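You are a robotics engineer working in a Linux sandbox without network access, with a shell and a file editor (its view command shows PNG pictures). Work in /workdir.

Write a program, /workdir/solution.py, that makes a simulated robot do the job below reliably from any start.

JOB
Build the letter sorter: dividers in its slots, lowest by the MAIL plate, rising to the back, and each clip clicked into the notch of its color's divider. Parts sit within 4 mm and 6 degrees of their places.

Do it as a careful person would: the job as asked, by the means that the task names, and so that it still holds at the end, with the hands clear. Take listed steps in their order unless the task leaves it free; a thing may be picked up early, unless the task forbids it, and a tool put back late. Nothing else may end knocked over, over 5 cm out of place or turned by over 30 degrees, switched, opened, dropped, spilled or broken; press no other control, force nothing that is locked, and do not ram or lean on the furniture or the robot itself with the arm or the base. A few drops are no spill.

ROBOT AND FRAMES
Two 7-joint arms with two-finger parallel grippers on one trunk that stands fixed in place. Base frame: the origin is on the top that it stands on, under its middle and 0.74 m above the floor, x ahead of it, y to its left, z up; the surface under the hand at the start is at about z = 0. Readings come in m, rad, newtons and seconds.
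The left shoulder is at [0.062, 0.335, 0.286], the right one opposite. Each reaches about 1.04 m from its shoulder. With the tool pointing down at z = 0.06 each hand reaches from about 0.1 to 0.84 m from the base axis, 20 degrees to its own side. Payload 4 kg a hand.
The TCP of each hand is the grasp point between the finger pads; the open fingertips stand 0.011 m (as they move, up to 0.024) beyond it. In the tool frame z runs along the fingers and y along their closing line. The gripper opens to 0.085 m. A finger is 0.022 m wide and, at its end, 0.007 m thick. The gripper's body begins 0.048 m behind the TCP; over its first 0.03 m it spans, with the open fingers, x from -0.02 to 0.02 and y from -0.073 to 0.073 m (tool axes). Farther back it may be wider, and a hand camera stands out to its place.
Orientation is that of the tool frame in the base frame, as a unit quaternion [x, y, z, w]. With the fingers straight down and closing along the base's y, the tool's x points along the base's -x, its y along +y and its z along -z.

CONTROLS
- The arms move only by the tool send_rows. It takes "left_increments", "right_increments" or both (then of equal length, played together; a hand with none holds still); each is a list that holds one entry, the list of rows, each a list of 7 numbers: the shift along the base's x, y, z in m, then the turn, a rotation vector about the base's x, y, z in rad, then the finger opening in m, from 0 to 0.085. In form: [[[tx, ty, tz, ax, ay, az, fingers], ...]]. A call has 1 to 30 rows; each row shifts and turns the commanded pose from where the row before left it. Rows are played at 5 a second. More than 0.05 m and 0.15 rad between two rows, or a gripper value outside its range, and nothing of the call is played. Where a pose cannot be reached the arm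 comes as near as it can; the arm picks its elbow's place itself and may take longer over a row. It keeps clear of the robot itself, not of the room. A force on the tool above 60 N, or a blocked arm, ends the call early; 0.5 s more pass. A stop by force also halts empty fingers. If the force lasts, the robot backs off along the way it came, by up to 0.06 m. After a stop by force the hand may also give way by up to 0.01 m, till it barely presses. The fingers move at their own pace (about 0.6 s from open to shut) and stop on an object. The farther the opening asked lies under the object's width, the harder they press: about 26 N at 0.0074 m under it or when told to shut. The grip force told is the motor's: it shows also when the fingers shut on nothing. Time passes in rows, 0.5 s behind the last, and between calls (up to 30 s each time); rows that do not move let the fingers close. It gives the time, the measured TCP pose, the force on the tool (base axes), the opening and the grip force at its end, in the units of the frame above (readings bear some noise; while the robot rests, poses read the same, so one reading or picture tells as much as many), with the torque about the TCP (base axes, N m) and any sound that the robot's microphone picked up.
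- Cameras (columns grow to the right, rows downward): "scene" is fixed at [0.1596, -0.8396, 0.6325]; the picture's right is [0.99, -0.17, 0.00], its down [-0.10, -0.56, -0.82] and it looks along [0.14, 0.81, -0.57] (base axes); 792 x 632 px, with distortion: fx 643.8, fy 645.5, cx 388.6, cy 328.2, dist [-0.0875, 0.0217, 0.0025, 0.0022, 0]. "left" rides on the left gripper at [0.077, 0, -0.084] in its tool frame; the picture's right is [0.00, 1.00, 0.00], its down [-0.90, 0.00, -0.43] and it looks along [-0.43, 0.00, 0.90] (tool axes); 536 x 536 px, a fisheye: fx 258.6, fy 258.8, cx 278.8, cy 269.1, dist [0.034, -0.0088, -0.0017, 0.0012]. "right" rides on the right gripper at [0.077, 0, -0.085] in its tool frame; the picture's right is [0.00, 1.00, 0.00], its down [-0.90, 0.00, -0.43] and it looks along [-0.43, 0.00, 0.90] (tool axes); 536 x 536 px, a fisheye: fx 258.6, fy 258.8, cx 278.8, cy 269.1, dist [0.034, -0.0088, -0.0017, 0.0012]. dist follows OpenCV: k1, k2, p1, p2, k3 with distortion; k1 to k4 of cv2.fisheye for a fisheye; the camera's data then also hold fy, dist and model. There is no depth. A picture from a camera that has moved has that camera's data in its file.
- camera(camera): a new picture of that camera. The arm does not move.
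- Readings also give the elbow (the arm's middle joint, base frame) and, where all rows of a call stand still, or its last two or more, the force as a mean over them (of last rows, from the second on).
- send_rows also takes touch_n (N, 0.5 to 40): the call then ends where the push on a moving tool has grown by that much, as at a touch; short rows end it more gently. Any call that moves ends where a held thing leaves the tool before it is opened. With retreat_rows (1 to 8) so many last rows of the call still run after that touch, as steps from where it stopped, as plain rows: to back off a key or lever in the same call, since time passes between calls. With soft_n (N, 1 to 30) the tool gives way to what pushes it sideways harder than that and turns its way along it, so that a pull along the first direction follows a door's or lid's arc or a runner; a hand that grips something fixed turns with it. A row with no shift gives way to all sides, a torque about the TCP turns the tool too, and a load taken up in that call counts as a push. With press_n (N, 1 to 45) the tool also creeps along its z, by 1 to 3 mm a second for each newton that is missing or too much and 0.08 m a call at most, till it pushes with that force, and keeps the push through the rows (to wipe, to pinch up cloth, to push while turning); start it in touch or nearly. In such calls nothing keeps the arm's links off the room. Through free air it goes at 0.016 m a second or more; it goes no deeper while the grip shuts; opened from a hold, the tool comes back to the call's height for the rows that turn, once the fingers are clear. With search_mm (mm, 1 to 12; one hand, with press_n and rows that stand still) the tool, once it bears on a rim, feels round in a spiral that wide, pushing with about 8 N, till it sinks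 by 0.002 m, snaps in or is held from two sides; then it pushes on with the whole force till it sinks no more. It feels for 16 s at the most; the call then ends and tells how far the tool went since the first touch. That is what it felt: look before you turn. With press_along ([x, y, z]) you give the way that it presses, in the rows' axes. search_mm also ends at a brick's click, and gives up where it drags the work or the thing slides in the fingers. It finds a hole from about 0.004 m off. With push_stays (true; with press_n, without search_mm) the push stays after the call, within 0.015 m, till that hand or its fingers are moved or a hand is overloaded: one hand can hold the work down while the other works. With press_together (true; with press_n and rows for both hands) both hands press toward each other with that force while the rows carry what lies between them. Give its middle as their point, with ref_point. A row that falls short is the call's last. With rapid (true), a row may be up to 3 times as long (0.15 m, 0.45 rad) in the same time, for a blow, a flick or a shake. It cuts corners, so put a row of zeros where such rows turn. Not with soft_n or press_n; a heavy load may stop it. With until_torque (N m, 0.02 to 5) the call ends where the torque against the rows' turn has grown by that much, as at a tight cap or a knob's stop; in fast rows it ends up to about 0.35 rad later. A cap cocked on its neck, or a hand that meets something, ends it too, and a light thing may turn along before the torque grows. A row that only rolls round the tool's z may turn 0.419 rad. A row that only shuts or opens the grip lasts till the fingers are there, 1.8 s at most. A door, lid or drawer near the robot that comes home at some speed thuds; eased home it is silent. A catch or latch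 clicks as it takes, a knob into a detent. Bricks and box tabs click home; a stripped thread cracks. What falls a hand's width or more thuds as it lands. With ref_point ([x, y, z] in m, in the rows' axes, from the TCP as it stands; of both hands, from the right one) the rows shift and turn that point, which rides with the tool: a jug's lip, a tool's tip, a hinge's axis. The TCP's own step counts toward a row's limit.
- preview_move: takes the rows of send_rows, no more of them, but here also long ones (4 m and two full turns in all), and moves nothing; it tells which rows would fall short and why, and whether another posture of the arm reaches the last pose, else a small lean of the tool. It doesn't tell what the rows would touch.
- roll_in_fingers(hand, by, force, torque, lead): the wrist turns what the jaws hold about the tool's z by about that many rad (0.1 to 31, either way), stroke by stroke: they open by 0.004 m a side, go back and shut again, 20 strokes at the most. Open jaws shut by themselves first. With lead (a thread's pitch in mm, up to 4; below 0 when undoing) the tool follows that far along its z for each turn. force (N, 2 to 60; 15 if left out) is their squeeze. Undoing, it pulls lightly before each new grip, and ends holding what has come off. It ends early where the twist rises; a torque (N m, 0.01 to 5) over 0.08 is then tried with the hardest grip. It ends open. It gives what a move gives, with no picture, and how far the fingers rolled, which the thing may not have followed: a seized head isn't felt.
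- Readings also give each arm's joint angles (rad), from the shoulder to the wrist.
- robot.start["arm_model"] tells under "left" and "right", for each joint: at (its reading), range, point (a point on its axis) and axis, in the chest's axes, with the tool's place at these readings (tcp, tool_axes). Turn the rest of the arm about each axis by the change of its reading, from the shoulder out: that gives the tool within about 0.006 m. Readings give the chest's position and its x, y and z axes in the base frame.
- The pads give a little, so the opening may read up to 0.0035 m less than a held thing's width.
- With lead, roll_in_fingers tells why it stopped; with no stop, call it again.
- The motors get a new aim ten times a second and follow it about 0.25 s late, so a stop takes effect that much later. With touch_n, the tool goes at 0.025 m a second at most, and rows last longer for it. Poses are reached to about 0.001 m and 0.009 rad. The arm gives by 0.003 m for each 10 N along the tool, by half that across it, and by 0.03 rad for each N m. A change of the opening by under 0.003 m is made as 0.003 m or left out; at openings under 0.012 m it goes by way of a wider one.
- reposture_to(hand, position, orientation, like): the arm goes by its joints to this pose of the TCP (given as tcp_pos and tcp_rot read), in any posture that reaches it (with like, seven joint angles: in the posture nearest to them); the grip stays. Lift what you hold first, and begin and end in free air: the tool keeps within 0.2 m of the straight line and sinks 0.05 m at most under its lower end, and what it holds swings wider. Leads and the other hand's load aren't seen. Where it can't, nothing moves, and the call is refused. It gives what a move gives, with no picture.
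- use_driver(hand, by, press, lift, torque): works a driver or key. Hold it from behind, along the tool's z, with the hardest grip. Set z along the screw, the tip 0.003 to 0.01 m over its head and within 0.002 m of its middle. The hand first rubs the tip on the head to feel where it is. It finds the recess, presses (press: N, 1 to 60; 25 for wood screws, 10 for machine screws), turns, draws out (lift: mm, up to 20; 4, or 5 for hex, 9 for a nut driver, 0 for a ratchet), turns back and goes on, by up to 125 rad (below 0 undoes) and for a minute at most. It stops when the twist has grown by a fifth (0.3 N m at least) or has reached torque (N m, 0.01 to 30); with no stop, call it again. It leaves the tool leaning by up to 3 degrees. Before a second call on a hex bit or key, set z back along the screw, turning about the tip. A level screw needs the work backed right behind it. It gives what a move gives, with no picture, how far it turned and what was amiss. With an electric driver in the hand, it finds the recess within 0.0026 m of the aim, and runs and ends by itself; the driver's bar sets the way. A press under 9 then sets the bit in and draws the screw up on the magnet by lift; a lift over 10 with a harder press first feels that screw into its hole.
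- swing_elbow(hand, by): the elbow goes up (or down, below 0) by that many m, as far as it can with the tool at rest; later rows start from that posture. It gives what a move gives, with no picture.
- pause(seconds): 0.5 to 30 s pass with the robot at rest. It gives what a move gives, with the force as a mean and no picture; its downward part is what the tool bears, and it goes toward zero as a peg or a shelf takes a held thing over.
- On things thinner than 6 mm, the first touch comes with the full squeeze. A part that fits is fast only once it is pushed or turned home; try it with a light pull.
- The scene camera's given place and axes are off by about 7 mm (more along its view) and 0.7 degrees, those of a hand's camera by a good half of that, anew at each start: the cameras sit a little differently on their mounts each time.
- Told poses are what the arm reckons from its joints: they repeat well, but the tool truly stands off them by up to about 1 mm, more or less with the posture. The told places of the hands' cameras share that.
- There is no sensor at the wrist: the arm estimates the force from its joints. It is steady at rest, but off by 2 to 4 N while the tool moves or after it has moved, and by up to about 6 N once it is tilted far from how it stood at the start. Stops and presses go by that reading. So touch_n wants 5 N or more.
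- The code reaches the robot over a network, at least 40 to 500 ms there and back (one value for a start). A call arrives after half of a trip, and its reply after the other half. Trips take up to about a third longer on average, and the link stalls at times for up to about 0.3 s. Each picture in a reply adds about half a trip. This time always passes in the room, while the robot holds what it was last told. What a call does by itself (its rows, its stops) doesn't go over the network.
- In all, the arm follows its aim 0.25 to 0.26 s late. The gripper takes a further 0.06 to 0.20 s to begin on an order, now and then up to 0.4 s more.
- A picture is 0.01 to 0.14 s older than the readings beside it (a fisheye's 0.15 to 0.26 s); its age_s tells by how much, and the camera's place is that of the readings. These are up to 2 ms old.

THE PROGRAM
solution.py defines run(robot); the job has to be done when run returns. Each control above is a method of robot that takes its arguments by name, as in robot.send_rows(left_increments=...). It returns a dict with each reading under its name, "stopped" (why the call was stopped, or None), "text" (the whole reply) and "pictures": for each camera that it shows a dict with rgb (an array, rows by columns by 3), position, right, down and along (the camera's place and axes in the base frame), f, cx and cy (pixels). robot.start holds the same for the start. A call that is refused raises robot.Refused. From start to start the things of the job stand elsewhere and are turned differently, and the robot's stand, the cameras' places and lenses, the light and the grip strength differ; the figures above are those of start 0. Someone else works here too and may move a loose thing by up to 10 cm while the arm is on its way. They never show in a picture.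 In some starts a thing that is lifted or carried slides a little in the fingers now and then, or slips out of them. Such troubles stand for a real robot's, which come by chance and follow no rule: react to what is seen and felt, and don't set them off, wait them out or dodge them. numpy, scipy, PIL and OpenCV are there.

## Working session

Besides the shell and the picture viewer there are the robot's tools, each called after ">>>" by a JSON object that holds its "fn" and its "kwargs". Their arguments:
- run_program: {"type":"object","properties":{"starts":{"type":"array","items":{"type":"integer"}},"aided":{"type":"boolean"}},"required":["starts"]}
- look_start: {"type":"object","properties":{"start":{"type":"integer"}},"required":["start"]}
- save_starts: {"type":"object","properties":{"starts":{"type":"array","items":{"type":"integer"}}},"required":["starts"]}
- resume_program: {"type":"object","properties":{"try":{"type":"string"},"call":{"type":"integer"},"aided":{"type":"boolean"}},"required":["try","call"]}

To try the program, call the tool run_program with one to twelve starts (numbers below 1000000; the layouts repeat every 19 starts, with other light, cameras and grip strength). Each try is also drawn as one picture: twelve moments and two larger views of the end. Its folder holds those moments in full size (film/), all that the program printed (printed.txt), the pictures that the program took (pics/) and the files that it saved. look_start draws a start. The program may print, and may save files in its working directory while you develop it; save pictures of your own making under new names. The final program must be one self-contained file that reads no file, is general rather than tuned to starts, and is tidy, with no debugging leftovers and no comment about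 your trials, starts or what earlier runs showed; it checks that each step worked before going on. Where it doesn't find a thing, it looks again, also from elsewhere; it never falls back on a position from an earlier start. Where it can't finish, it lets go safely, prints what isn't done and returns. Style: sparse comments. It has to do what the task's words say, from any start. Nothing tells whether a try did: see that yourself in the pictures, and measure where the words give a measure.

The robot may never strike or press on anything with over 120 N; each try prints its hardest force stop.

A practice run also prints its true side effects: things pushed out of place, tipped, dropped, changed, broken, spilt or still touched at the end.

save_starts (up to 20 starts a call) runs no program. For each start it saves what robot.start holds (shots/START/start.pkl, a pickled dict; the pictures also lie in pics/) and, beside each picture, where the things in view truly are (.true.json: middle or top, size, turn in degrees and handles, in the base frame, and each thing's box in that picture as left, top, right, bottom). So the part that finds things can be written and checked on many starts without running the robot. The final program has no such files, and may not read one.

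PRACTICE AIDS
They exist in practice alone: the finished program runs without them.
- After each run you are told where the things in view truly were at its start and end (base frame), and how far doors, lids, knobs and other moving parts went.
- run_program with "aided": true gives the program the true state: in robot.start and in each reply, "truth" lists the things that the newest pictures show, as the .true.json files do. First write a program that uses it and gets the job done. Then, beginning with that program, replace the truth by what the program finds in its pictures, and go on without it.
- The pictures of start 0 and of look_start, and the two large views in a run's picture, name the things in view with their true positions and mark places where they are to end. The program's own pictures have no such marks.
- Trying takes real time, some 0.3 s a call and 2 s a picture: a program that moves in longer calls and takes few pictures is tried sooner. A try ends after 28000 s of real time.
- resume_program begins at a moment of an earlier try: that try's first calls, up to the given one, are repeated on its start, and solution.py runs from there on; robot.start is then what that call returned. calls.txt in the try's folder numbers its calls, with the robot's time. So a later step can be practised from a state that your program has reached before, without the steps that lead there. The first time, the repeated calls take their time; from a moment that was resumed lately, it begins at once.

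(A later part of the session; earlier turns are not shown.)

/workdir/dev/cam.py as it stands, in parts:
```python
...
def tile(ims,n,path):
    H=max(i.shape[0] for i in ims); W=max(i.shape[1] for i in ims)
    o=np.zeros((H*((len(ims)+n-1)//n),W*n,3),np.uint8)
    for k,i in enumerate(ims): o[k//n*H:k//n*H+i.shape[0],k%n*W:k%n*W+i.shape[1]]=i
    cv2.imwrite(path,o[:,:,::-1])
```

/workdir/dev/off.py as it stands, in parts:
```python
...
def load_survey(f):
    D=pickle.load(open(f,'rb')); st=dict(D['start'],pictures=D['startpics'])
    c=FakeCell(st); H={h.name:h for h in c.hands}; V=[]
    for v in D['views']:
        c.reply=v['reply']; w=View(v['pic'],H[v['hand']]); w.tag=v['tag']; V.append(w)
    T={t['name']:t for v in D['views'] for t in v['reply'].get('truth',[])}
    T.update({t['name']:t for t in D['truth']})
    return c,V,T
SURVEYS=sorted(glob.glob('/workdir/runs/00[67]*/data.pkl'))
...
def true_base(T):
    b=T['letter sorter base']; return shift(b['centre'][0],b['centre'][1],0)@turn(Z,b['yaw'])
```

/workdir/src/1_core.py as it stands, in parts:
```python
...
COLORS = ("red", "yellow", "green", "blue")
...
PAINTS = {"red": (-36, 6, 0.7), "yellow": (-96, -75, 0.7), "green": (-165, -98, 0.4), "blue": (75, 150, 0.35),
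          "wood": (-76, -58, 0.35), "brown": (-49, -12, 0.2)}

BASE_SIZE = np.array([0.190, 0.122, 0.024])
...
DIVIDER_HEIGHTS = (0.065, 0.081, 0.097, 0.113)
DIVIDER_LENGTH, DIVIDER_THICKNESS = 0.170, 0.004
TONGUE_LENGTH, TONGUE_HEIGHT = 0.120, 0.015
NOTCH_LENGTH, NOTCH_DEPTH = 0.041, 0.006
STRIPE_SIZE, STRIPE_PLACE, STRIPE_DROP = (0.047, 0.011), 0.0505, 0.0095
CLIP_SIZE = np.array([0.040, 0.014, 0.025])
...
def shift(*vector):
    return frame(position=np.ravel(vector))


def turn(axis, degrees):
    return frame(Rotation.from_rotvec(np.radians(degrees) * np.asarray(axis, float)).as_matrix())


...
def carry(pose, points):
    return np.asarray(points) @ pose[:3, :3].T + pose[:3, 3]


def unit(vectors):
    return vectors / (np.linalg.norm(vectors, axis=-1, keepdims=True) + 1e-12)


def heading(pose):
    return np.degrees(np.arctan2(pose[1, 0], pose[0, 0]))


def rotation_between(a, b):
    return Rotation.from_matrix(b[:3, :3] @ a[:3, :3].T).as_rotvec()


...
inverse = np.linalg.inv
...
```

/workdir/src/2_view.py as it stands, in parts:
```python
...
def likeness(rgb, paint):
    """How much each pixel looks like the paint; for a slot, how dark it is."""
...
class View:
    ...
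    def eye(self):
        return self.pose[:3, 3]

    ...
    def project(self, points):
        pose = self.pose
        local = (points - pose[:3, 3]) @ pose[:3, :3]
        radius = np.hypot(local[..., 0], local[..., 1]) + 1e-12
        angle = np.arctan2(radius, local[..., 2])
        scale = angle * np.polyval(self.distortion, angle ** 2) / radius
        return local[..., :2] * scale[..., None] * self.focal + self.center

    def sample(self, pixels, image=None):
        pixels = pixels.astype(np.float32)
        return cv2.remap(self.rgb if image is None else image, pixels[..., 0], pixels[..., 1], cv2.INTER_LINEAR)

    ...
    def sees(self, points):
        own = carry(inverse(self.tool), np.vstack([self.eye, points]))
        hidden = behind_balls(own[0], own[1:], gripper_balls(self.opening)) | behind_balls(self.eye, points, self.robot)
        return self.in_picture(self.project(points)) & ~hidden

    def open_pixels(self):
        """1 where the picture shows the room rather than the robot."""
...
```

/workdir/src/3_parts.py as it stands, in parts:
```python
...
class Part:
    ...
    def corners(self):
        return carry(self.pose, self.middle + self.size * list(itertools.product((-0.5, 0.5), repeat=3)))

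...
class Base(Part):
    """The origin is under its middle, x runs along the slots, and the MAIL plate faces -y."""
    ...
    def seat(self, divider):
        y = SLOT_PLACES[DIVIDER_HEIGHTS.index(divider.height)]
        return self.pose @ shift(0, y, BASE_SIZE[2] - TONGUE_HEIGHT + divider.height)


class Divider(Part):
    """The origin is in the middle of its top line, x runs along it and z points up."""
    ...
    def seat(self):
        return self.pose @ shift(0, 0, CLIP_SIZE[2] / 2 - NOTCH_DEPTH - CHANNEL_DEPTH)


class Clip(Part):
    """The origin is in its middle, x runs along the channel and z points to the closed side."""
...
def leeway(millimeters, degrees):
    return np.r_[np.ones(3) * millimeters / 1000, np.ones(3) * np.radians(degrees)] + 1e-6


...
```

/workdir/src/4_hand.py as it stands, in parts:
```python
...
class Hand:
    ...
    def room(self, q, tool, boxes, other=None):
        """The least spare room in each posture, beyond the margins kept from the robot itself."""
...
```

View /workdir/tmp/a.png

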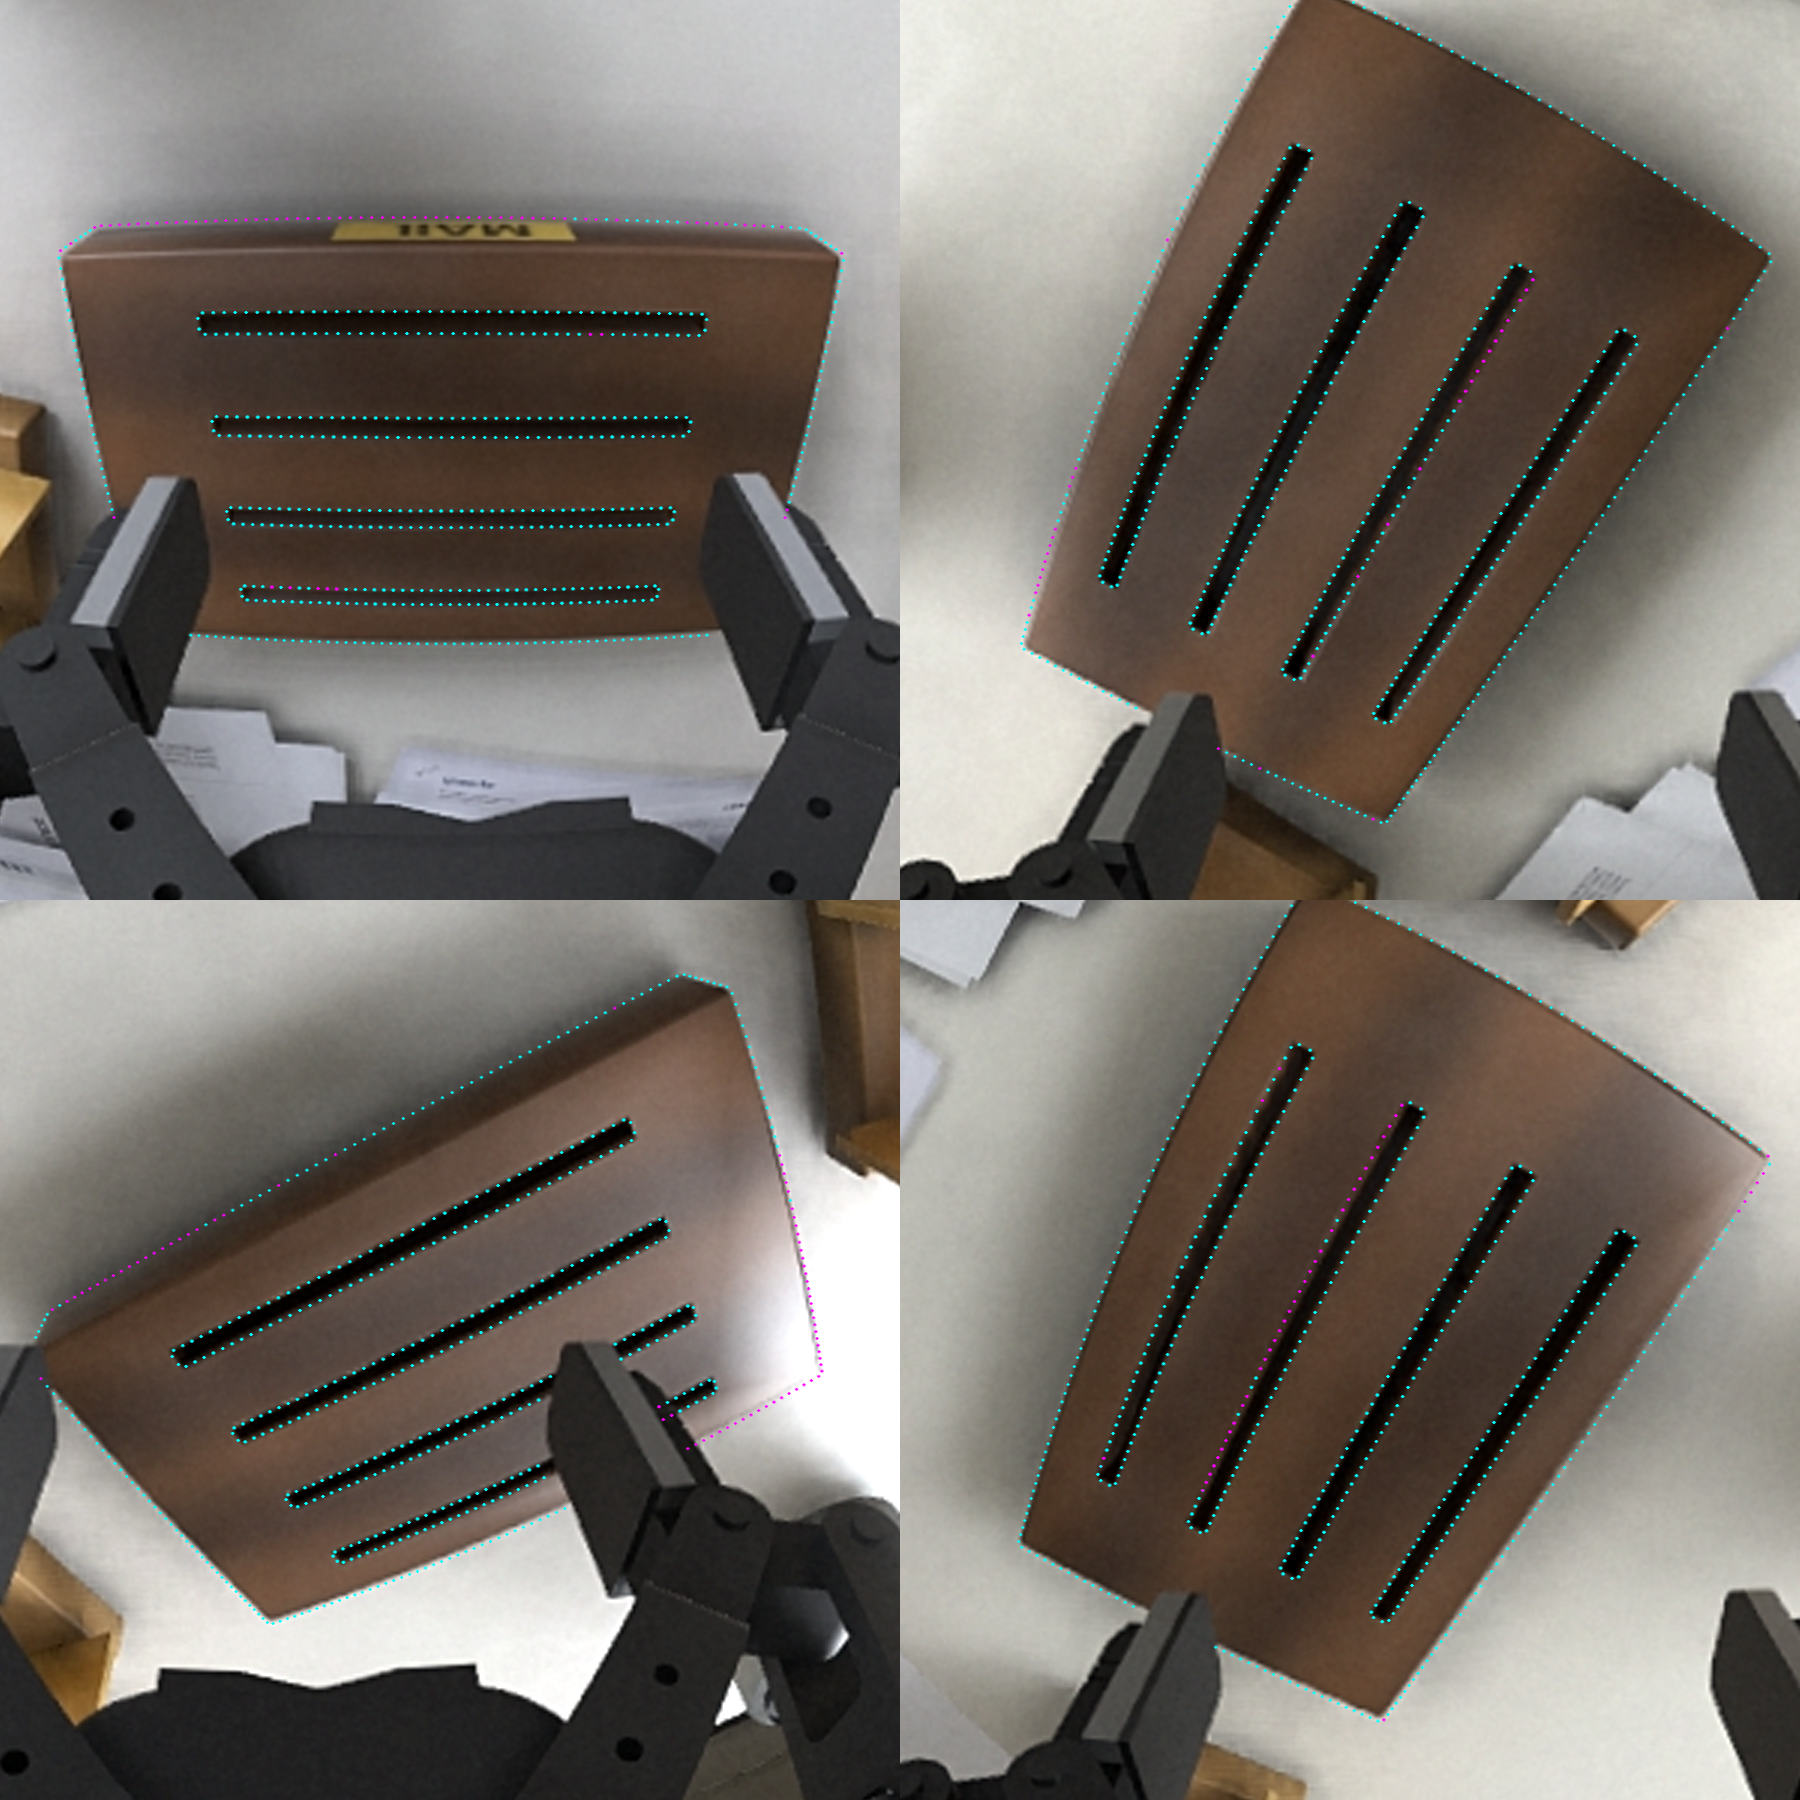

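```bash
cd /workdir; git init -q 2>/dev/null; mv src/4_hand.py src/5_hand.py; cat > src/4_find.py <<'E'


# ---------------------------------------------------------------- finding things on the desk

class Grid:
    """Cells over the part of the desk that the hands reach."""

    LOW, HIGH = np.array([-0.04, -0.68]), np.array([0.64, 0.62])

    def __init__(self, step):
        self.step = step
        self.xy = np.dstack(np.meshgrid(*(np.arange(a, b, step) for a, b in zip(self.LOW, self.HIGH)), indexing="ij"))

    def layers(self, views, images, height):
        """What each view's image holds for the cells at that height, and whether the view shows them."""
        points = np.dstack([self.xy, np.full(self.xy.shape[:2], height)])
        pixels = [view.project(points) for view in views]
        values = [view.sample(at, image) for view, at, image in zip(views, pixels, images)]
        return np.array(values), np.array([view.sample(at, view.open_pixels()) > 0.99 for view, at in zip(views, pixels)])

    def index(self, xy):
        index = np.rint((xy - self.LOW) / self.step).astype(int).clip(0, np.array(self.xy.shape[:2]) - 1)
        return index[..., 0], index[..., 1]


def matches(views, paint, heights, marks, count):
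    """Level poses at which rectangles (x of the middle, length, width) best match the paint, best first."""
    grid = Grid(0.002)
    images = [likeness(view.rgb, paint).astype(np.float32) for view in views]
    radius = max(abs(x) + np.hypot(length, width) / 2 for x, length, width in marks) + 0.01
    offsets = np.dstack(np.mgrid[(slice(-int(radius / grid.step), int(radius / grid.step) + 1),) * 2]) * grid.step
    yaws, kernels = np.arange(0, 180, np.degrees(0.005 / radius)), []
    for yaw in yaws:
        local = offsets @ turn(Z, yaw)[:2, :2]
        outside = np.min([(np.abs(local - (x, 0)) - (length / 2, width / 2)).max(2) for x, length, width in marks], 0)
        inside, around = np.clip(0.5 - outside / grid.step, 0, 1), np.abs(outside - 0.006) < 0.003
        kernels.append((inside / inside.sum() - around / around.sum()).astype(np.float32))
    found = []
    for height in heights:
        values, shown = grid.layers(views, images, height)
        evidence = ((values * shown).sum(0) / (shown.sum(0) + 0.5)).astype(np.float32)
        scores = np.array([cv2.filter2D(evidence, -1, kernel) for kernel in kernels])
        best = scores.max(0)
        for cell in map(tuple, np.argwhere((best == ndimage.maximum_filter(best, 21)) & (best > 0.08))):
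            found.append((best[cell], shift(*grid.xy[cell], height) @ turn(Z, yaws[scores[(..., *cell)].argmax()])))
    return [pose for _, pose in sorted(found, key=lambda item: -item[0])[:count]]


def best_fitting(views, guesses, scene, room, least):
    """The guess that fits the views best, or None."""
    shares = [fit(views, [part], scene, {part: room(part)}, 6)[0] for part in guesses]
    DEBUG(guesses, shares)
    return guesses[np.argmax(shares)] if shares and max(shares) > least else None


def on_desk(part):
    """The leeway of a part that rests on a level surface."""
    up = np.abs(part.pose[2, :3]).round()
    return leeway(10 - 9 * up, 0.3 + 10 * up)


def find_base(views, dividers):
    poses = [pose @ shift(0, 0, -BASE_SIZE[2])
             for pose in matches(views, "brown", [BASE_SIZE[2]], [(0, *BASE_SIZE[:2])], 2)]
    poses += [level(divider.pose @ turn(Z, spin) @ inverse(Base(np.eye(4)).seat(divider)), 0)
              for divider in dividers[-1:] for spin in (0, 180)]
    return best_fitting(views, [Base(pose) for pose in poses], dividers, on_desk, 0.25)


def find_divider(views, color, scene):
    stripes = [(side * STRIPE_PLACE, STRIPE_SIZE[0], 0.005) for side in (-1, 1)]
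    rise = FOOT_HEIGHT - STRIPE_DROP
    guesses = [Divider(color, min(DIVIDER_HEIGHTS, key=lambda height: abs(height + rise - pose[2, 3])),
                       pose @ shift(0, 0, STRIPE_DROP))
               for pose in matches(views, color, np.add(DIVIDER_HEIGHTS, rise), stripes, 3)]
    return best_fitting(views, guesses, scene, lambda _: leeway((10, 10, 3), (0.5, 1, 5)), 0.4)


def find_clip(views, color, scene):
    length, width, height = CLIP_SIZE
    poses = [pose @ shift(0, 0, -width / 2) @ turn(X, 90) for pose in matches(views, color, [width], [(0, length, height)], 2)]
    poses += [pose @ shift(0, 0, -height / 2) for pose in matches(views, color, [height], [(0, length, width)], 2)]
    return best_fitting(views, [Clip(color, pose) for pose in poses], scene, on_desk, 0.4)


def face_colors(view, pose, xs, zs):
    """The colors on a grid of points in a pose's xz plane; None unless the view shows most of them."""
    points = carry(pose, [[(x, 0, z) for x in xs] for z in zs])
    return view.sample(view.project(points)) if view.sees(points.reshape(-1, 3)).mean() > 0.9 else None


def label_side(view, clip):
    """Positive where a lying clip's print is nearer to its +z side, as it is when that side is the closed one."""
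    face = clip.pose @ shift(0, np.sign(clip.pose[2, 1]) * CLIP_SIZE[1] / 2, 0)
    rgb = face_colors(view, face, np.linspace(-0.014, 0.014, 29), np.linspace(-0.008, 0.008, 16))
    if rgb is None:
        return 0.0
    busy = np.abs(np.diff(rgb.mean(2), axis=1)).mean(1)
    return (busy[8:].sum() - busy[:8].sum()) / busy.sum()


def plate_share(view, pose):
    """How much of the middle of the -y side of a base at that pose is covered by the brass plate."""
    face = pose @ shift(0, -BASE_SIZE[1] / 2, BASE_SIZE[2] / 2)
    rgb = face_colors(view, face, np.linspace(-0.022, 0.022, 23), np.linspace(-0.005, 0.005, 5))
    facing = unit(view.eye - face[:3, 3]) @ -face[:3, 1] > 0.15
    return likeness(rgb, "brass").mean() if facing and rgb is not None else None
E
python - <<'E'
s=open('/workdir/src/1_core.py').read()
s=s.replace('''"brown": (-49, -12, 0.2)}''','''"brown": (-49, -12, 0.2), "brass": (-95, -62, 0.4)}''').replace("TONGUE_LENGTH,","FOOT_HEIGHT = 0.007\nTONGUE_LENGTH,")
s=s.replace('''def rotation_between''','''def level(pose, height):
    return shift(*pose[:2, 3], height) @ turn(Z, heading(pose))


def rotation_between''')
open('/workdir/src/1_core.py','w').write(s)
E
cat >> dev/off.py <<'E'
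def DEBUG(*a): pass
def calibrate(c,V,T):
    for h in c.hands:
        base=Base(true_base(T)); W=[v for v in V if v.tag=='calib' and v.hand is h]
        fit(W,[base],[],{base:leeway((10,10,0),(0,0,5)),h:leeway(4,0.4)},14)
    return base
def err(part,t):
    c=part.box()[0][:3,3]; return 'd',(c-t['centre'])*1000,'%.1f'%((heading(part.pose)-t['yaw']+90)%180-90)
E
cat > dev/t5.py <<'E'
exec(open('/workdir/dev/off.py').read())
import time
def DEBUG(g,s): print('      ',np.array(s),end='')
ims=[]
for f in SURVEYS:
    c,V,T=load_survey(f); S=[v for v in V if v.tag=='survey']; t=time.time(); print(f)
    b=find_base(S,[]); print('base',b and err(b,T['letter sorter base']))
    base=calibrate(c,V,T); scene=[base]
    print('plate',[(plate_share(v,base.pose),plate_share(v,base.pose@turn(Z,180))) for v in V[8:12]])
    for col in COLORS:
        d=find_divider(S,col,scene); print(col,d and (d.height,*err(d,T[col+' striped divider']))); scene.append(d)
    for col in COLORS:
        d=find_clip(S,col,scene); print(col,d and (d.stands,*err(d,T[col+' label clip']), np.array([label_side(v,d) for v in S[3:]]))); scene.append(d)
    print(time.time()-t)
E
cd dev; python t5.py
```

```text
/workdir/runs/006_start2/data.pkl
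       [0.92 0.05]base ('d', array([ 0.64, -0.03,  1.98]), '0.2')
plate [(np.float32(0.8113586), None), (None, None), (None, np.float32(0.0)), (None, None)]
       [0.43 0.27 0.08]red (0.065, 'd', array([ 0.45,  0.36, -0.37]), '-0.2')
       [0.59 0.18 0.26]yellow (0.081, 'd', array([-0.13,  0.85, -1.44]), '-0.3')
       [0.76 0.37 0.27]green (0.097, 'd', array([-0.15,  0.63, -0.81]), '-0.4')
       [0.79 0.77 0.18]blue (0.113, 'd', array([0.38, 0.58, 0.66]), '-0.4')
       [0.92 0.14 0.6  0.  ]red (np.False_, 'd', array([-0.66,  0.41,  0.31]), '0.4', array([0.55, 0.  , 0.  , 0.45, 0.48]))
       [0.89 0.27 0.61 0.  ]yellow (np.False_, 'd', array([-0.86,  0.96,  0.47]), '-0.3', array([0.19, 0.33, 0.64, 0.36, 0.  ]))
       [0.97 0.09 0.31 0.  ]green (np.False_, 'd', array([-0.07,  0.34,  0.68]), '0.3', array([0.54, 0.51, 0.72, 0.47, 0.36], dtype=float32))
       [0.91 0.08 0.27 0.  ]blue (np.False_, 'd', array([-0.38,  1.11, -0.05]), '-0.6', array([0.49, 0.  , 0.  , 0.5 , 0.1 ]))
19.410089015960693
/workdir/runs/007_start0/data.pkl
       [0.69 0.06]base ('d', array([ 0.88, -3.52,  1.79]), '-0.2')
plate [(np.float32(0.9929089), None), (None, None), (None, np.float32(0.0)), (None, None)]
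       [0.51 0.1  0.08]red (0.065, 'd', array([-0.54, -0.16, -1.02]), '0.2')
       [0.51 0.23 0.58]yellow (0.065, 'd', array([-0.96,  1.38,  5.9 ]), '-0.2')
       [0.52 0.22 0.53]green (0.081, 'd', array([-0.46,  1.14,  5.89]), '-0.2')
       [0.75 0.03 0.04]blue (0.113, 'd', array([ 0.4 ,  0.3 , -0.56]), '-0.0')
       [0.93 0.17 0.5  0.25]red (np.False_, 'd', array([ 1.32,  0.29, -0.68]), '0.4', array([0.61, 0.56, 0.65, 0.5 , 0.03], dtype=float32))
       [0.85 0.17 0.53 0.  ]yellow (np.False_, 'd', array([ 0.06, -0.03, -0.85]), '0.8', array([0.51, 0.36, 0.55, 0.55, 0.25], dtype=float32))
       [0.95 0.15 0.3  0.  ]green (np.False_, 'd', array([ 1.22, -0.23, -0.4 ]), '-0.5', array([ 0.  ,  0.61,  0.63,  0.72, -0.09]))
       [0.96 0.14 0.53 0.31]blue (np.False_, 'd', array([ 0.38,  0.35, -0.8 ]), '-0.3', array([-0.5 , -0.35, -0.58, -0.51, -0.57], dtype=float32))
19.551208972930908
/workdir/runs/007_start11/data.pkl
       [0.87 0.04]base ('d', array([ 1.48, -1.58,  5.49]), '-0.3')
plate [(np.float32(0.9997029), None), (None, None), (None, np.float32(0.0)), (None, None)]
       [0.56 0.26 0.18]red (0.065, 'd', array([-0.58,  2.25, -0.27]), '-0.5')
       [0.61 0.64 0.23]yellow (0.065, 'd', array([-0.61,  1.6 ,  5.66]), '-0.0')
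       [0.74 0.43 0.73]green (0.097, 'd', array([0.51, 0.77, 0.07]), '0.1')
       [0.77 0.71 0.17]blue (0.113, 'd', array([-0.67,  1.5 ,  0.35]), '-0.6')
       [0.93 0.54 0.  ]red (np.False_, 'd', array([-0.95,  1.18,  0.1 ]), '-1.7', array([-0.23,  0.  ,  0.  , -0.43, -0.54]))
       [0.86 0.   0.59 0.  ]yellow (np.False_, 'd', array([-1.08,  2.75,  0.29]), '-0.2', array([0.26, 0.32, 0.6 , 0.4 , 0.  ]))
       [0.89 0.   0.48 0.  ]green (np.False_, 'd', array([-1.33,  0.72,  0.53]), '0.2', array([-0.61,  0.  ,  0.  , -0.55,  0.16]))
       [0.36 0.   0.85 0.  ]blue (np.True_, 'd', array([-1.7 ,  1.36, -0.32]), '-0.6', array([0.2 , 0.  , 0.  , 0.19, 0.15]))
19.589860677719116
/workdir/runs/007_start17/data.pkl
       [0.65 0.12]base ('d', array([-0.32,  1.44, -2.24]), '0.2')
plate [(np.float32(0.96069944), None), (None, None), (None, np.float32(0.0)), (None, None)]
       [0.65 0.33 0.25]red (0.065, 'd', array([-1.55, -0.13, -0.48]), '-0.3')
       [0.51 0.47 0.19]yellow (0.081, 'd', array([-1.77, -0.36, -4.42]), '-0.8')
       [0.06 0.03 0.05]green NoneTraceback (most recent call last):
  File "/workdir/dev/t5.py", line 11, in <module>
    d=find_divider(S,col,scene); print(col,d and (d.height,*err(d,T[col+' striped divider']))); scene.append(d)
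  File "/workdir/src/4_find.py", line 76, in find_divider
    return best_fitting(views, guesses, scene, lambda _: leeway((10, 10, 3), (0.5, 1, 5)), 0.4)
  File "/workdir/src/4_find.py", line 51, in best_fitting
    shares = [fit(views, [part], scene, {part: room(part)}, 6)[0] for part in guesses]
              ~~~^^^^^^^^^^^^^^^^^^^^^^^^^^^^^^^^^^^^^^^^^^^^^
  File "/workdir/src/3_parts.py", line 165, in fit
    outlines = [Outline(view, part, scene, paints) for view in views for part in parts]
                ~~~~~~~^^^^^^^^^^^^^^^^^^^^^^^^^^^
  File "/workdir/src/3_parts.py", line 101, in __init__
    boxes = [(item.pose @ shift(center), size) for item in scene for center, size, _ in item.blocks]
                                                                                        ^^^^^^^^^^^
AttributeError: 'NoneType' object has no attribute 'blocks'
```

```bash
cd /workdir; cat > dev/clut.py <<'E'
def clutter_heights(views, parts):
    grid = Grid(0.005)
    smooth = [cv2.GaussianBlur(view.rgb, (0, 0), 1.5) for view in views]
    marked = []
    for view, rgb in zip(views, smooth):
        plain = (rgb.min(2) > 0.45) & (rgb.min(2) > 0.7 * rgb.max(2))
        mark = 1 - plain.astype(np.float32)
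        for part in parts:
            if unit(part.pose[:3,3]-view.eye)@view.pose[:3,2]>0.2:
                cv2.fillConvexPoly(mark, cv2.convexHull(view.project(part.corners()).astype(np.int32)), 0)
        marked.append(cv2.morphologyEx(mark, cv2.MORPH_CLOSE, np.ones((7, 7))))
    heights = np.zeros(grid.xy.shape[:2])
    for height in np.arange(0.0, 0.17, 0.01):
        values, shown = grid.layers(views, marked, height)
        solid = ((values > 0.5) | ~shown).all(0) & (shown.sum(0) >= 2)
        heights[solid] = height + 0.01
    return heights
E
cat > dev/t6.py <<'E'
exec(open('/workdir/dev/off.py').read())
exec(open('/workdir/dev/clut.py').read())
import time
ims=[]
for f in SURVEYS:
    c,V,T=load_survey(f); S=[v for v in V if v.tag=='survey']; t=time.time()
    base=calibrate(c,V,T); scene=[base]
    for col,h in zip(COLORS,DIVIDER_HEIGHTS):
        d=T[col+' striped divider']; scene.append(Divider(col,h,shift(*d['centre'][:2],h+.005)@turn(Z,d['yaw'])))
        d=T[col+' label clip']; scene.append(Clip(col,shift(d['centre'])@turn(Z,d['yaw'])@turn(X,d['tilt'])))
    H=clutter_heights(S,scene); print(time.time()-t)
    g=Grid(0.005); val,sh=g.layers(S,[v.rgb for v in S],0)
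    o=np.nan_to_num(np.nanmedian(np.where(sh[...,None],val,np.nan),0))
    ims+=[np.clip(o*200,0,255).astype(np.uint8),cv2.applyColorMap((H/0.17*255).astype(np.uint8),cv2.COLORMAP_JET)[...,::-1],np.repeat((sh.sum(0)*30).astype(np.uint8)[...,None],3,2)]
tile([cv2.resize(i,None,fx=2,fy=2,interpolation=cv2.INTER_NEAREST) for i in ims],3,'/workdir/tmp/a.png')
E
cd dev; python t6.py 2>&1 | grep -v -i warn
```

```text
  o=np.nan_to_num(np.nanmedian(np.where(sh[...,None],val,np.nan),0))
1.4406077861785889
1.435258150100708
1.32033371925354
1.4190301895141602
1.4047083854675293
1.3833882808685303
1.424720287322998
```

View /workdir/tmp/a.png

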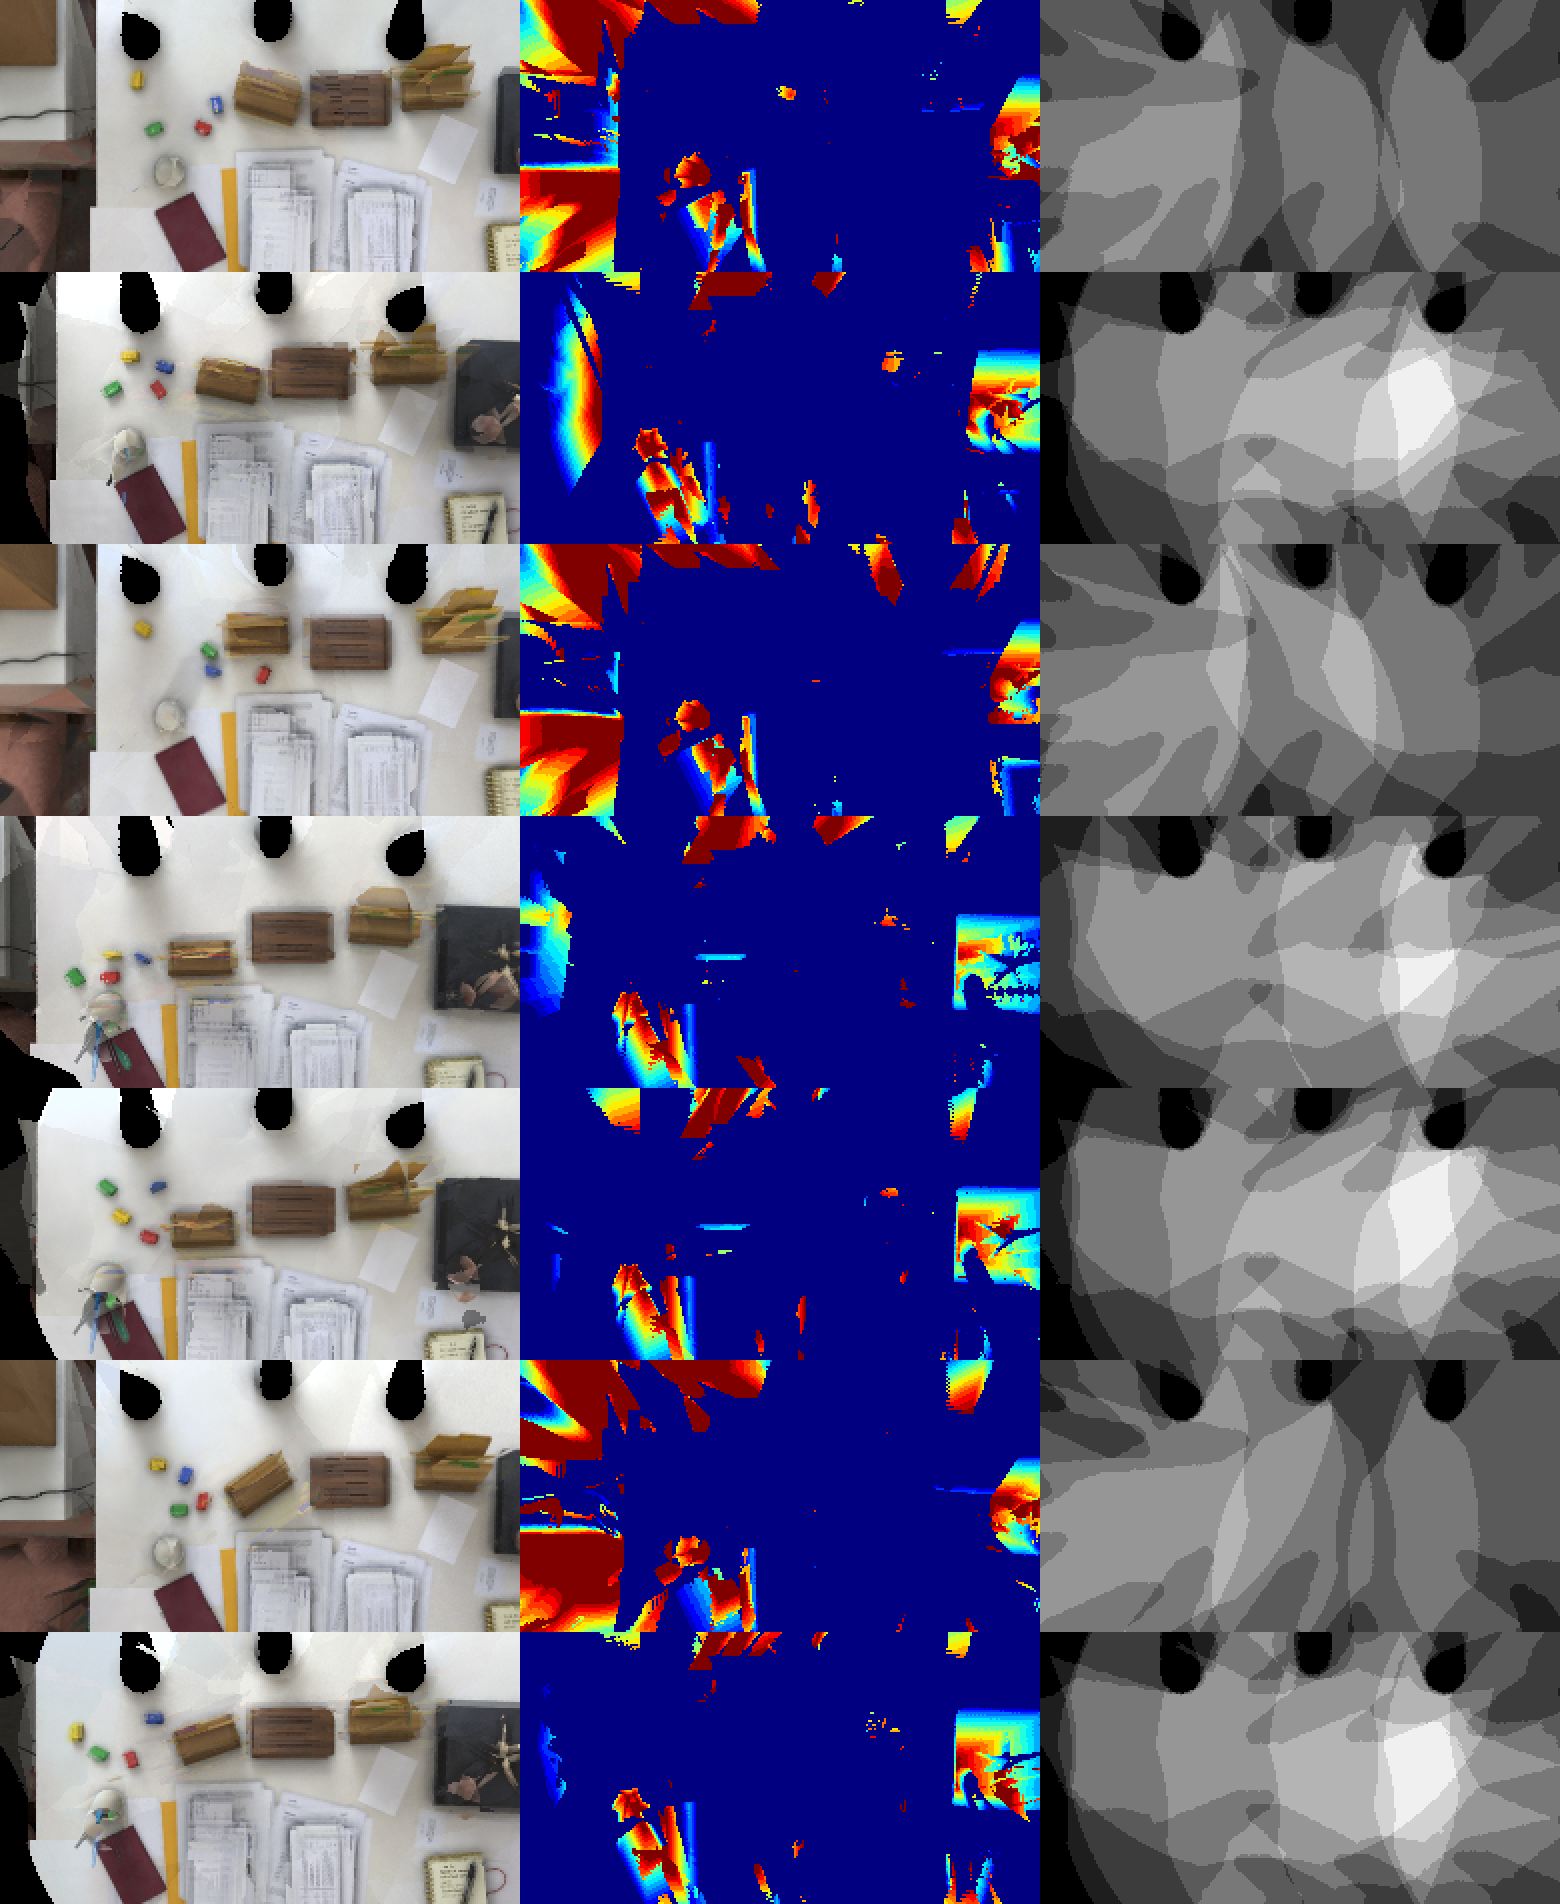

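```bash
cd /workdir; cat > dev/clut.py <<'E'
def is_plain(rgb):
    return (rgb.min(-1) > 0.4) & (rgb.min(-1) > 0.68 * rgb.max(-1))


def alike(colors, shown):
    """For each view and cell, how many other views show nearly the same color there."""
    logs = np.log(colors + 0.05)
    apart = logs[:, None] - logs[None]
    brighter = apart.mean(-1)
    same = (np.abs(brighter) < 0.4) & (np.abs(apart - brighter[..., None]).max(-1) < 0.12)
    return (same & shown[None]).sum(1) * shown - shown


def clutter_heights(views, parts):
    grid = Grid(0.005)
    images = []
    for view in views:
        known = np.zeros(view.rgb.shape[:2], np.float32)
        for part in parts:
            if (unit(part.corners() - view.eye) @ view.pose[:3, 2]).min() > 0.1:
                cv2.fillConvexPoly(known, cv2.convexHull(view.project(part.corners()).astype(np.int32)), 1)
        rgb = cv2.GaussianBlur(view.rgb, (0, 0), 1.2)
        plain = cv2.erode(is_plain(rgb).astype(np.float32), np.ones((5, 5)))
        images.append(np.dstack([rgb, np.maximum(plain, 2 * cv2.dilate(known, np.ones((7, 7))))]))
    values, shown = grid.layers(views, images, 0.01)
    shown &= values[..., 3] < 1.01
    flat = alike(values[..., :3], shown) >= np.clip(shown.sum(0) // 2, 1, 2)
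    heights = 0.025 * (((values[..., 3] < 0.5) & shown).sum(0) > 0.75 * shown.sum(0))
    for height in np.arange(0.04, 0.155, 0.0075):
        values, shown = grid.layers(views, images, height)
        free = ((values[..., 3] > 0.5) & shown).any(0)
        ground = [view.eye[:2] + (grid.xy - view.eye[:2]) * (view.eye[2] - 0.01) / (view.eye[2] - height) for view in views]
        raised = np.array([~level[grid.index(xy)] & (xy > grid.LOW).all(2) & (xy < grid.HIGH).all(2) for level, xy in zip(flat, ground)])
        votes = (raised & (alike(values[..., :3], shown) >= 1)).sum(0)
        heights[~free & (votes >= 2) & (votes > 0.5 * shown.sum(0))] = height + 0.005
    return heights
E
cd dev; python t6.py 2>&1 | grep -v -i warn
```

```text
  o=np.nan_to_num(np.nanmedian(np.where(sh[...,None],val,np.nan),0))
4.086721420288086
4.028745412826538
3.8385679721832275
3.9657633304595947
3.9181344509124756
3.914076805114746
3.9870142936706543
```

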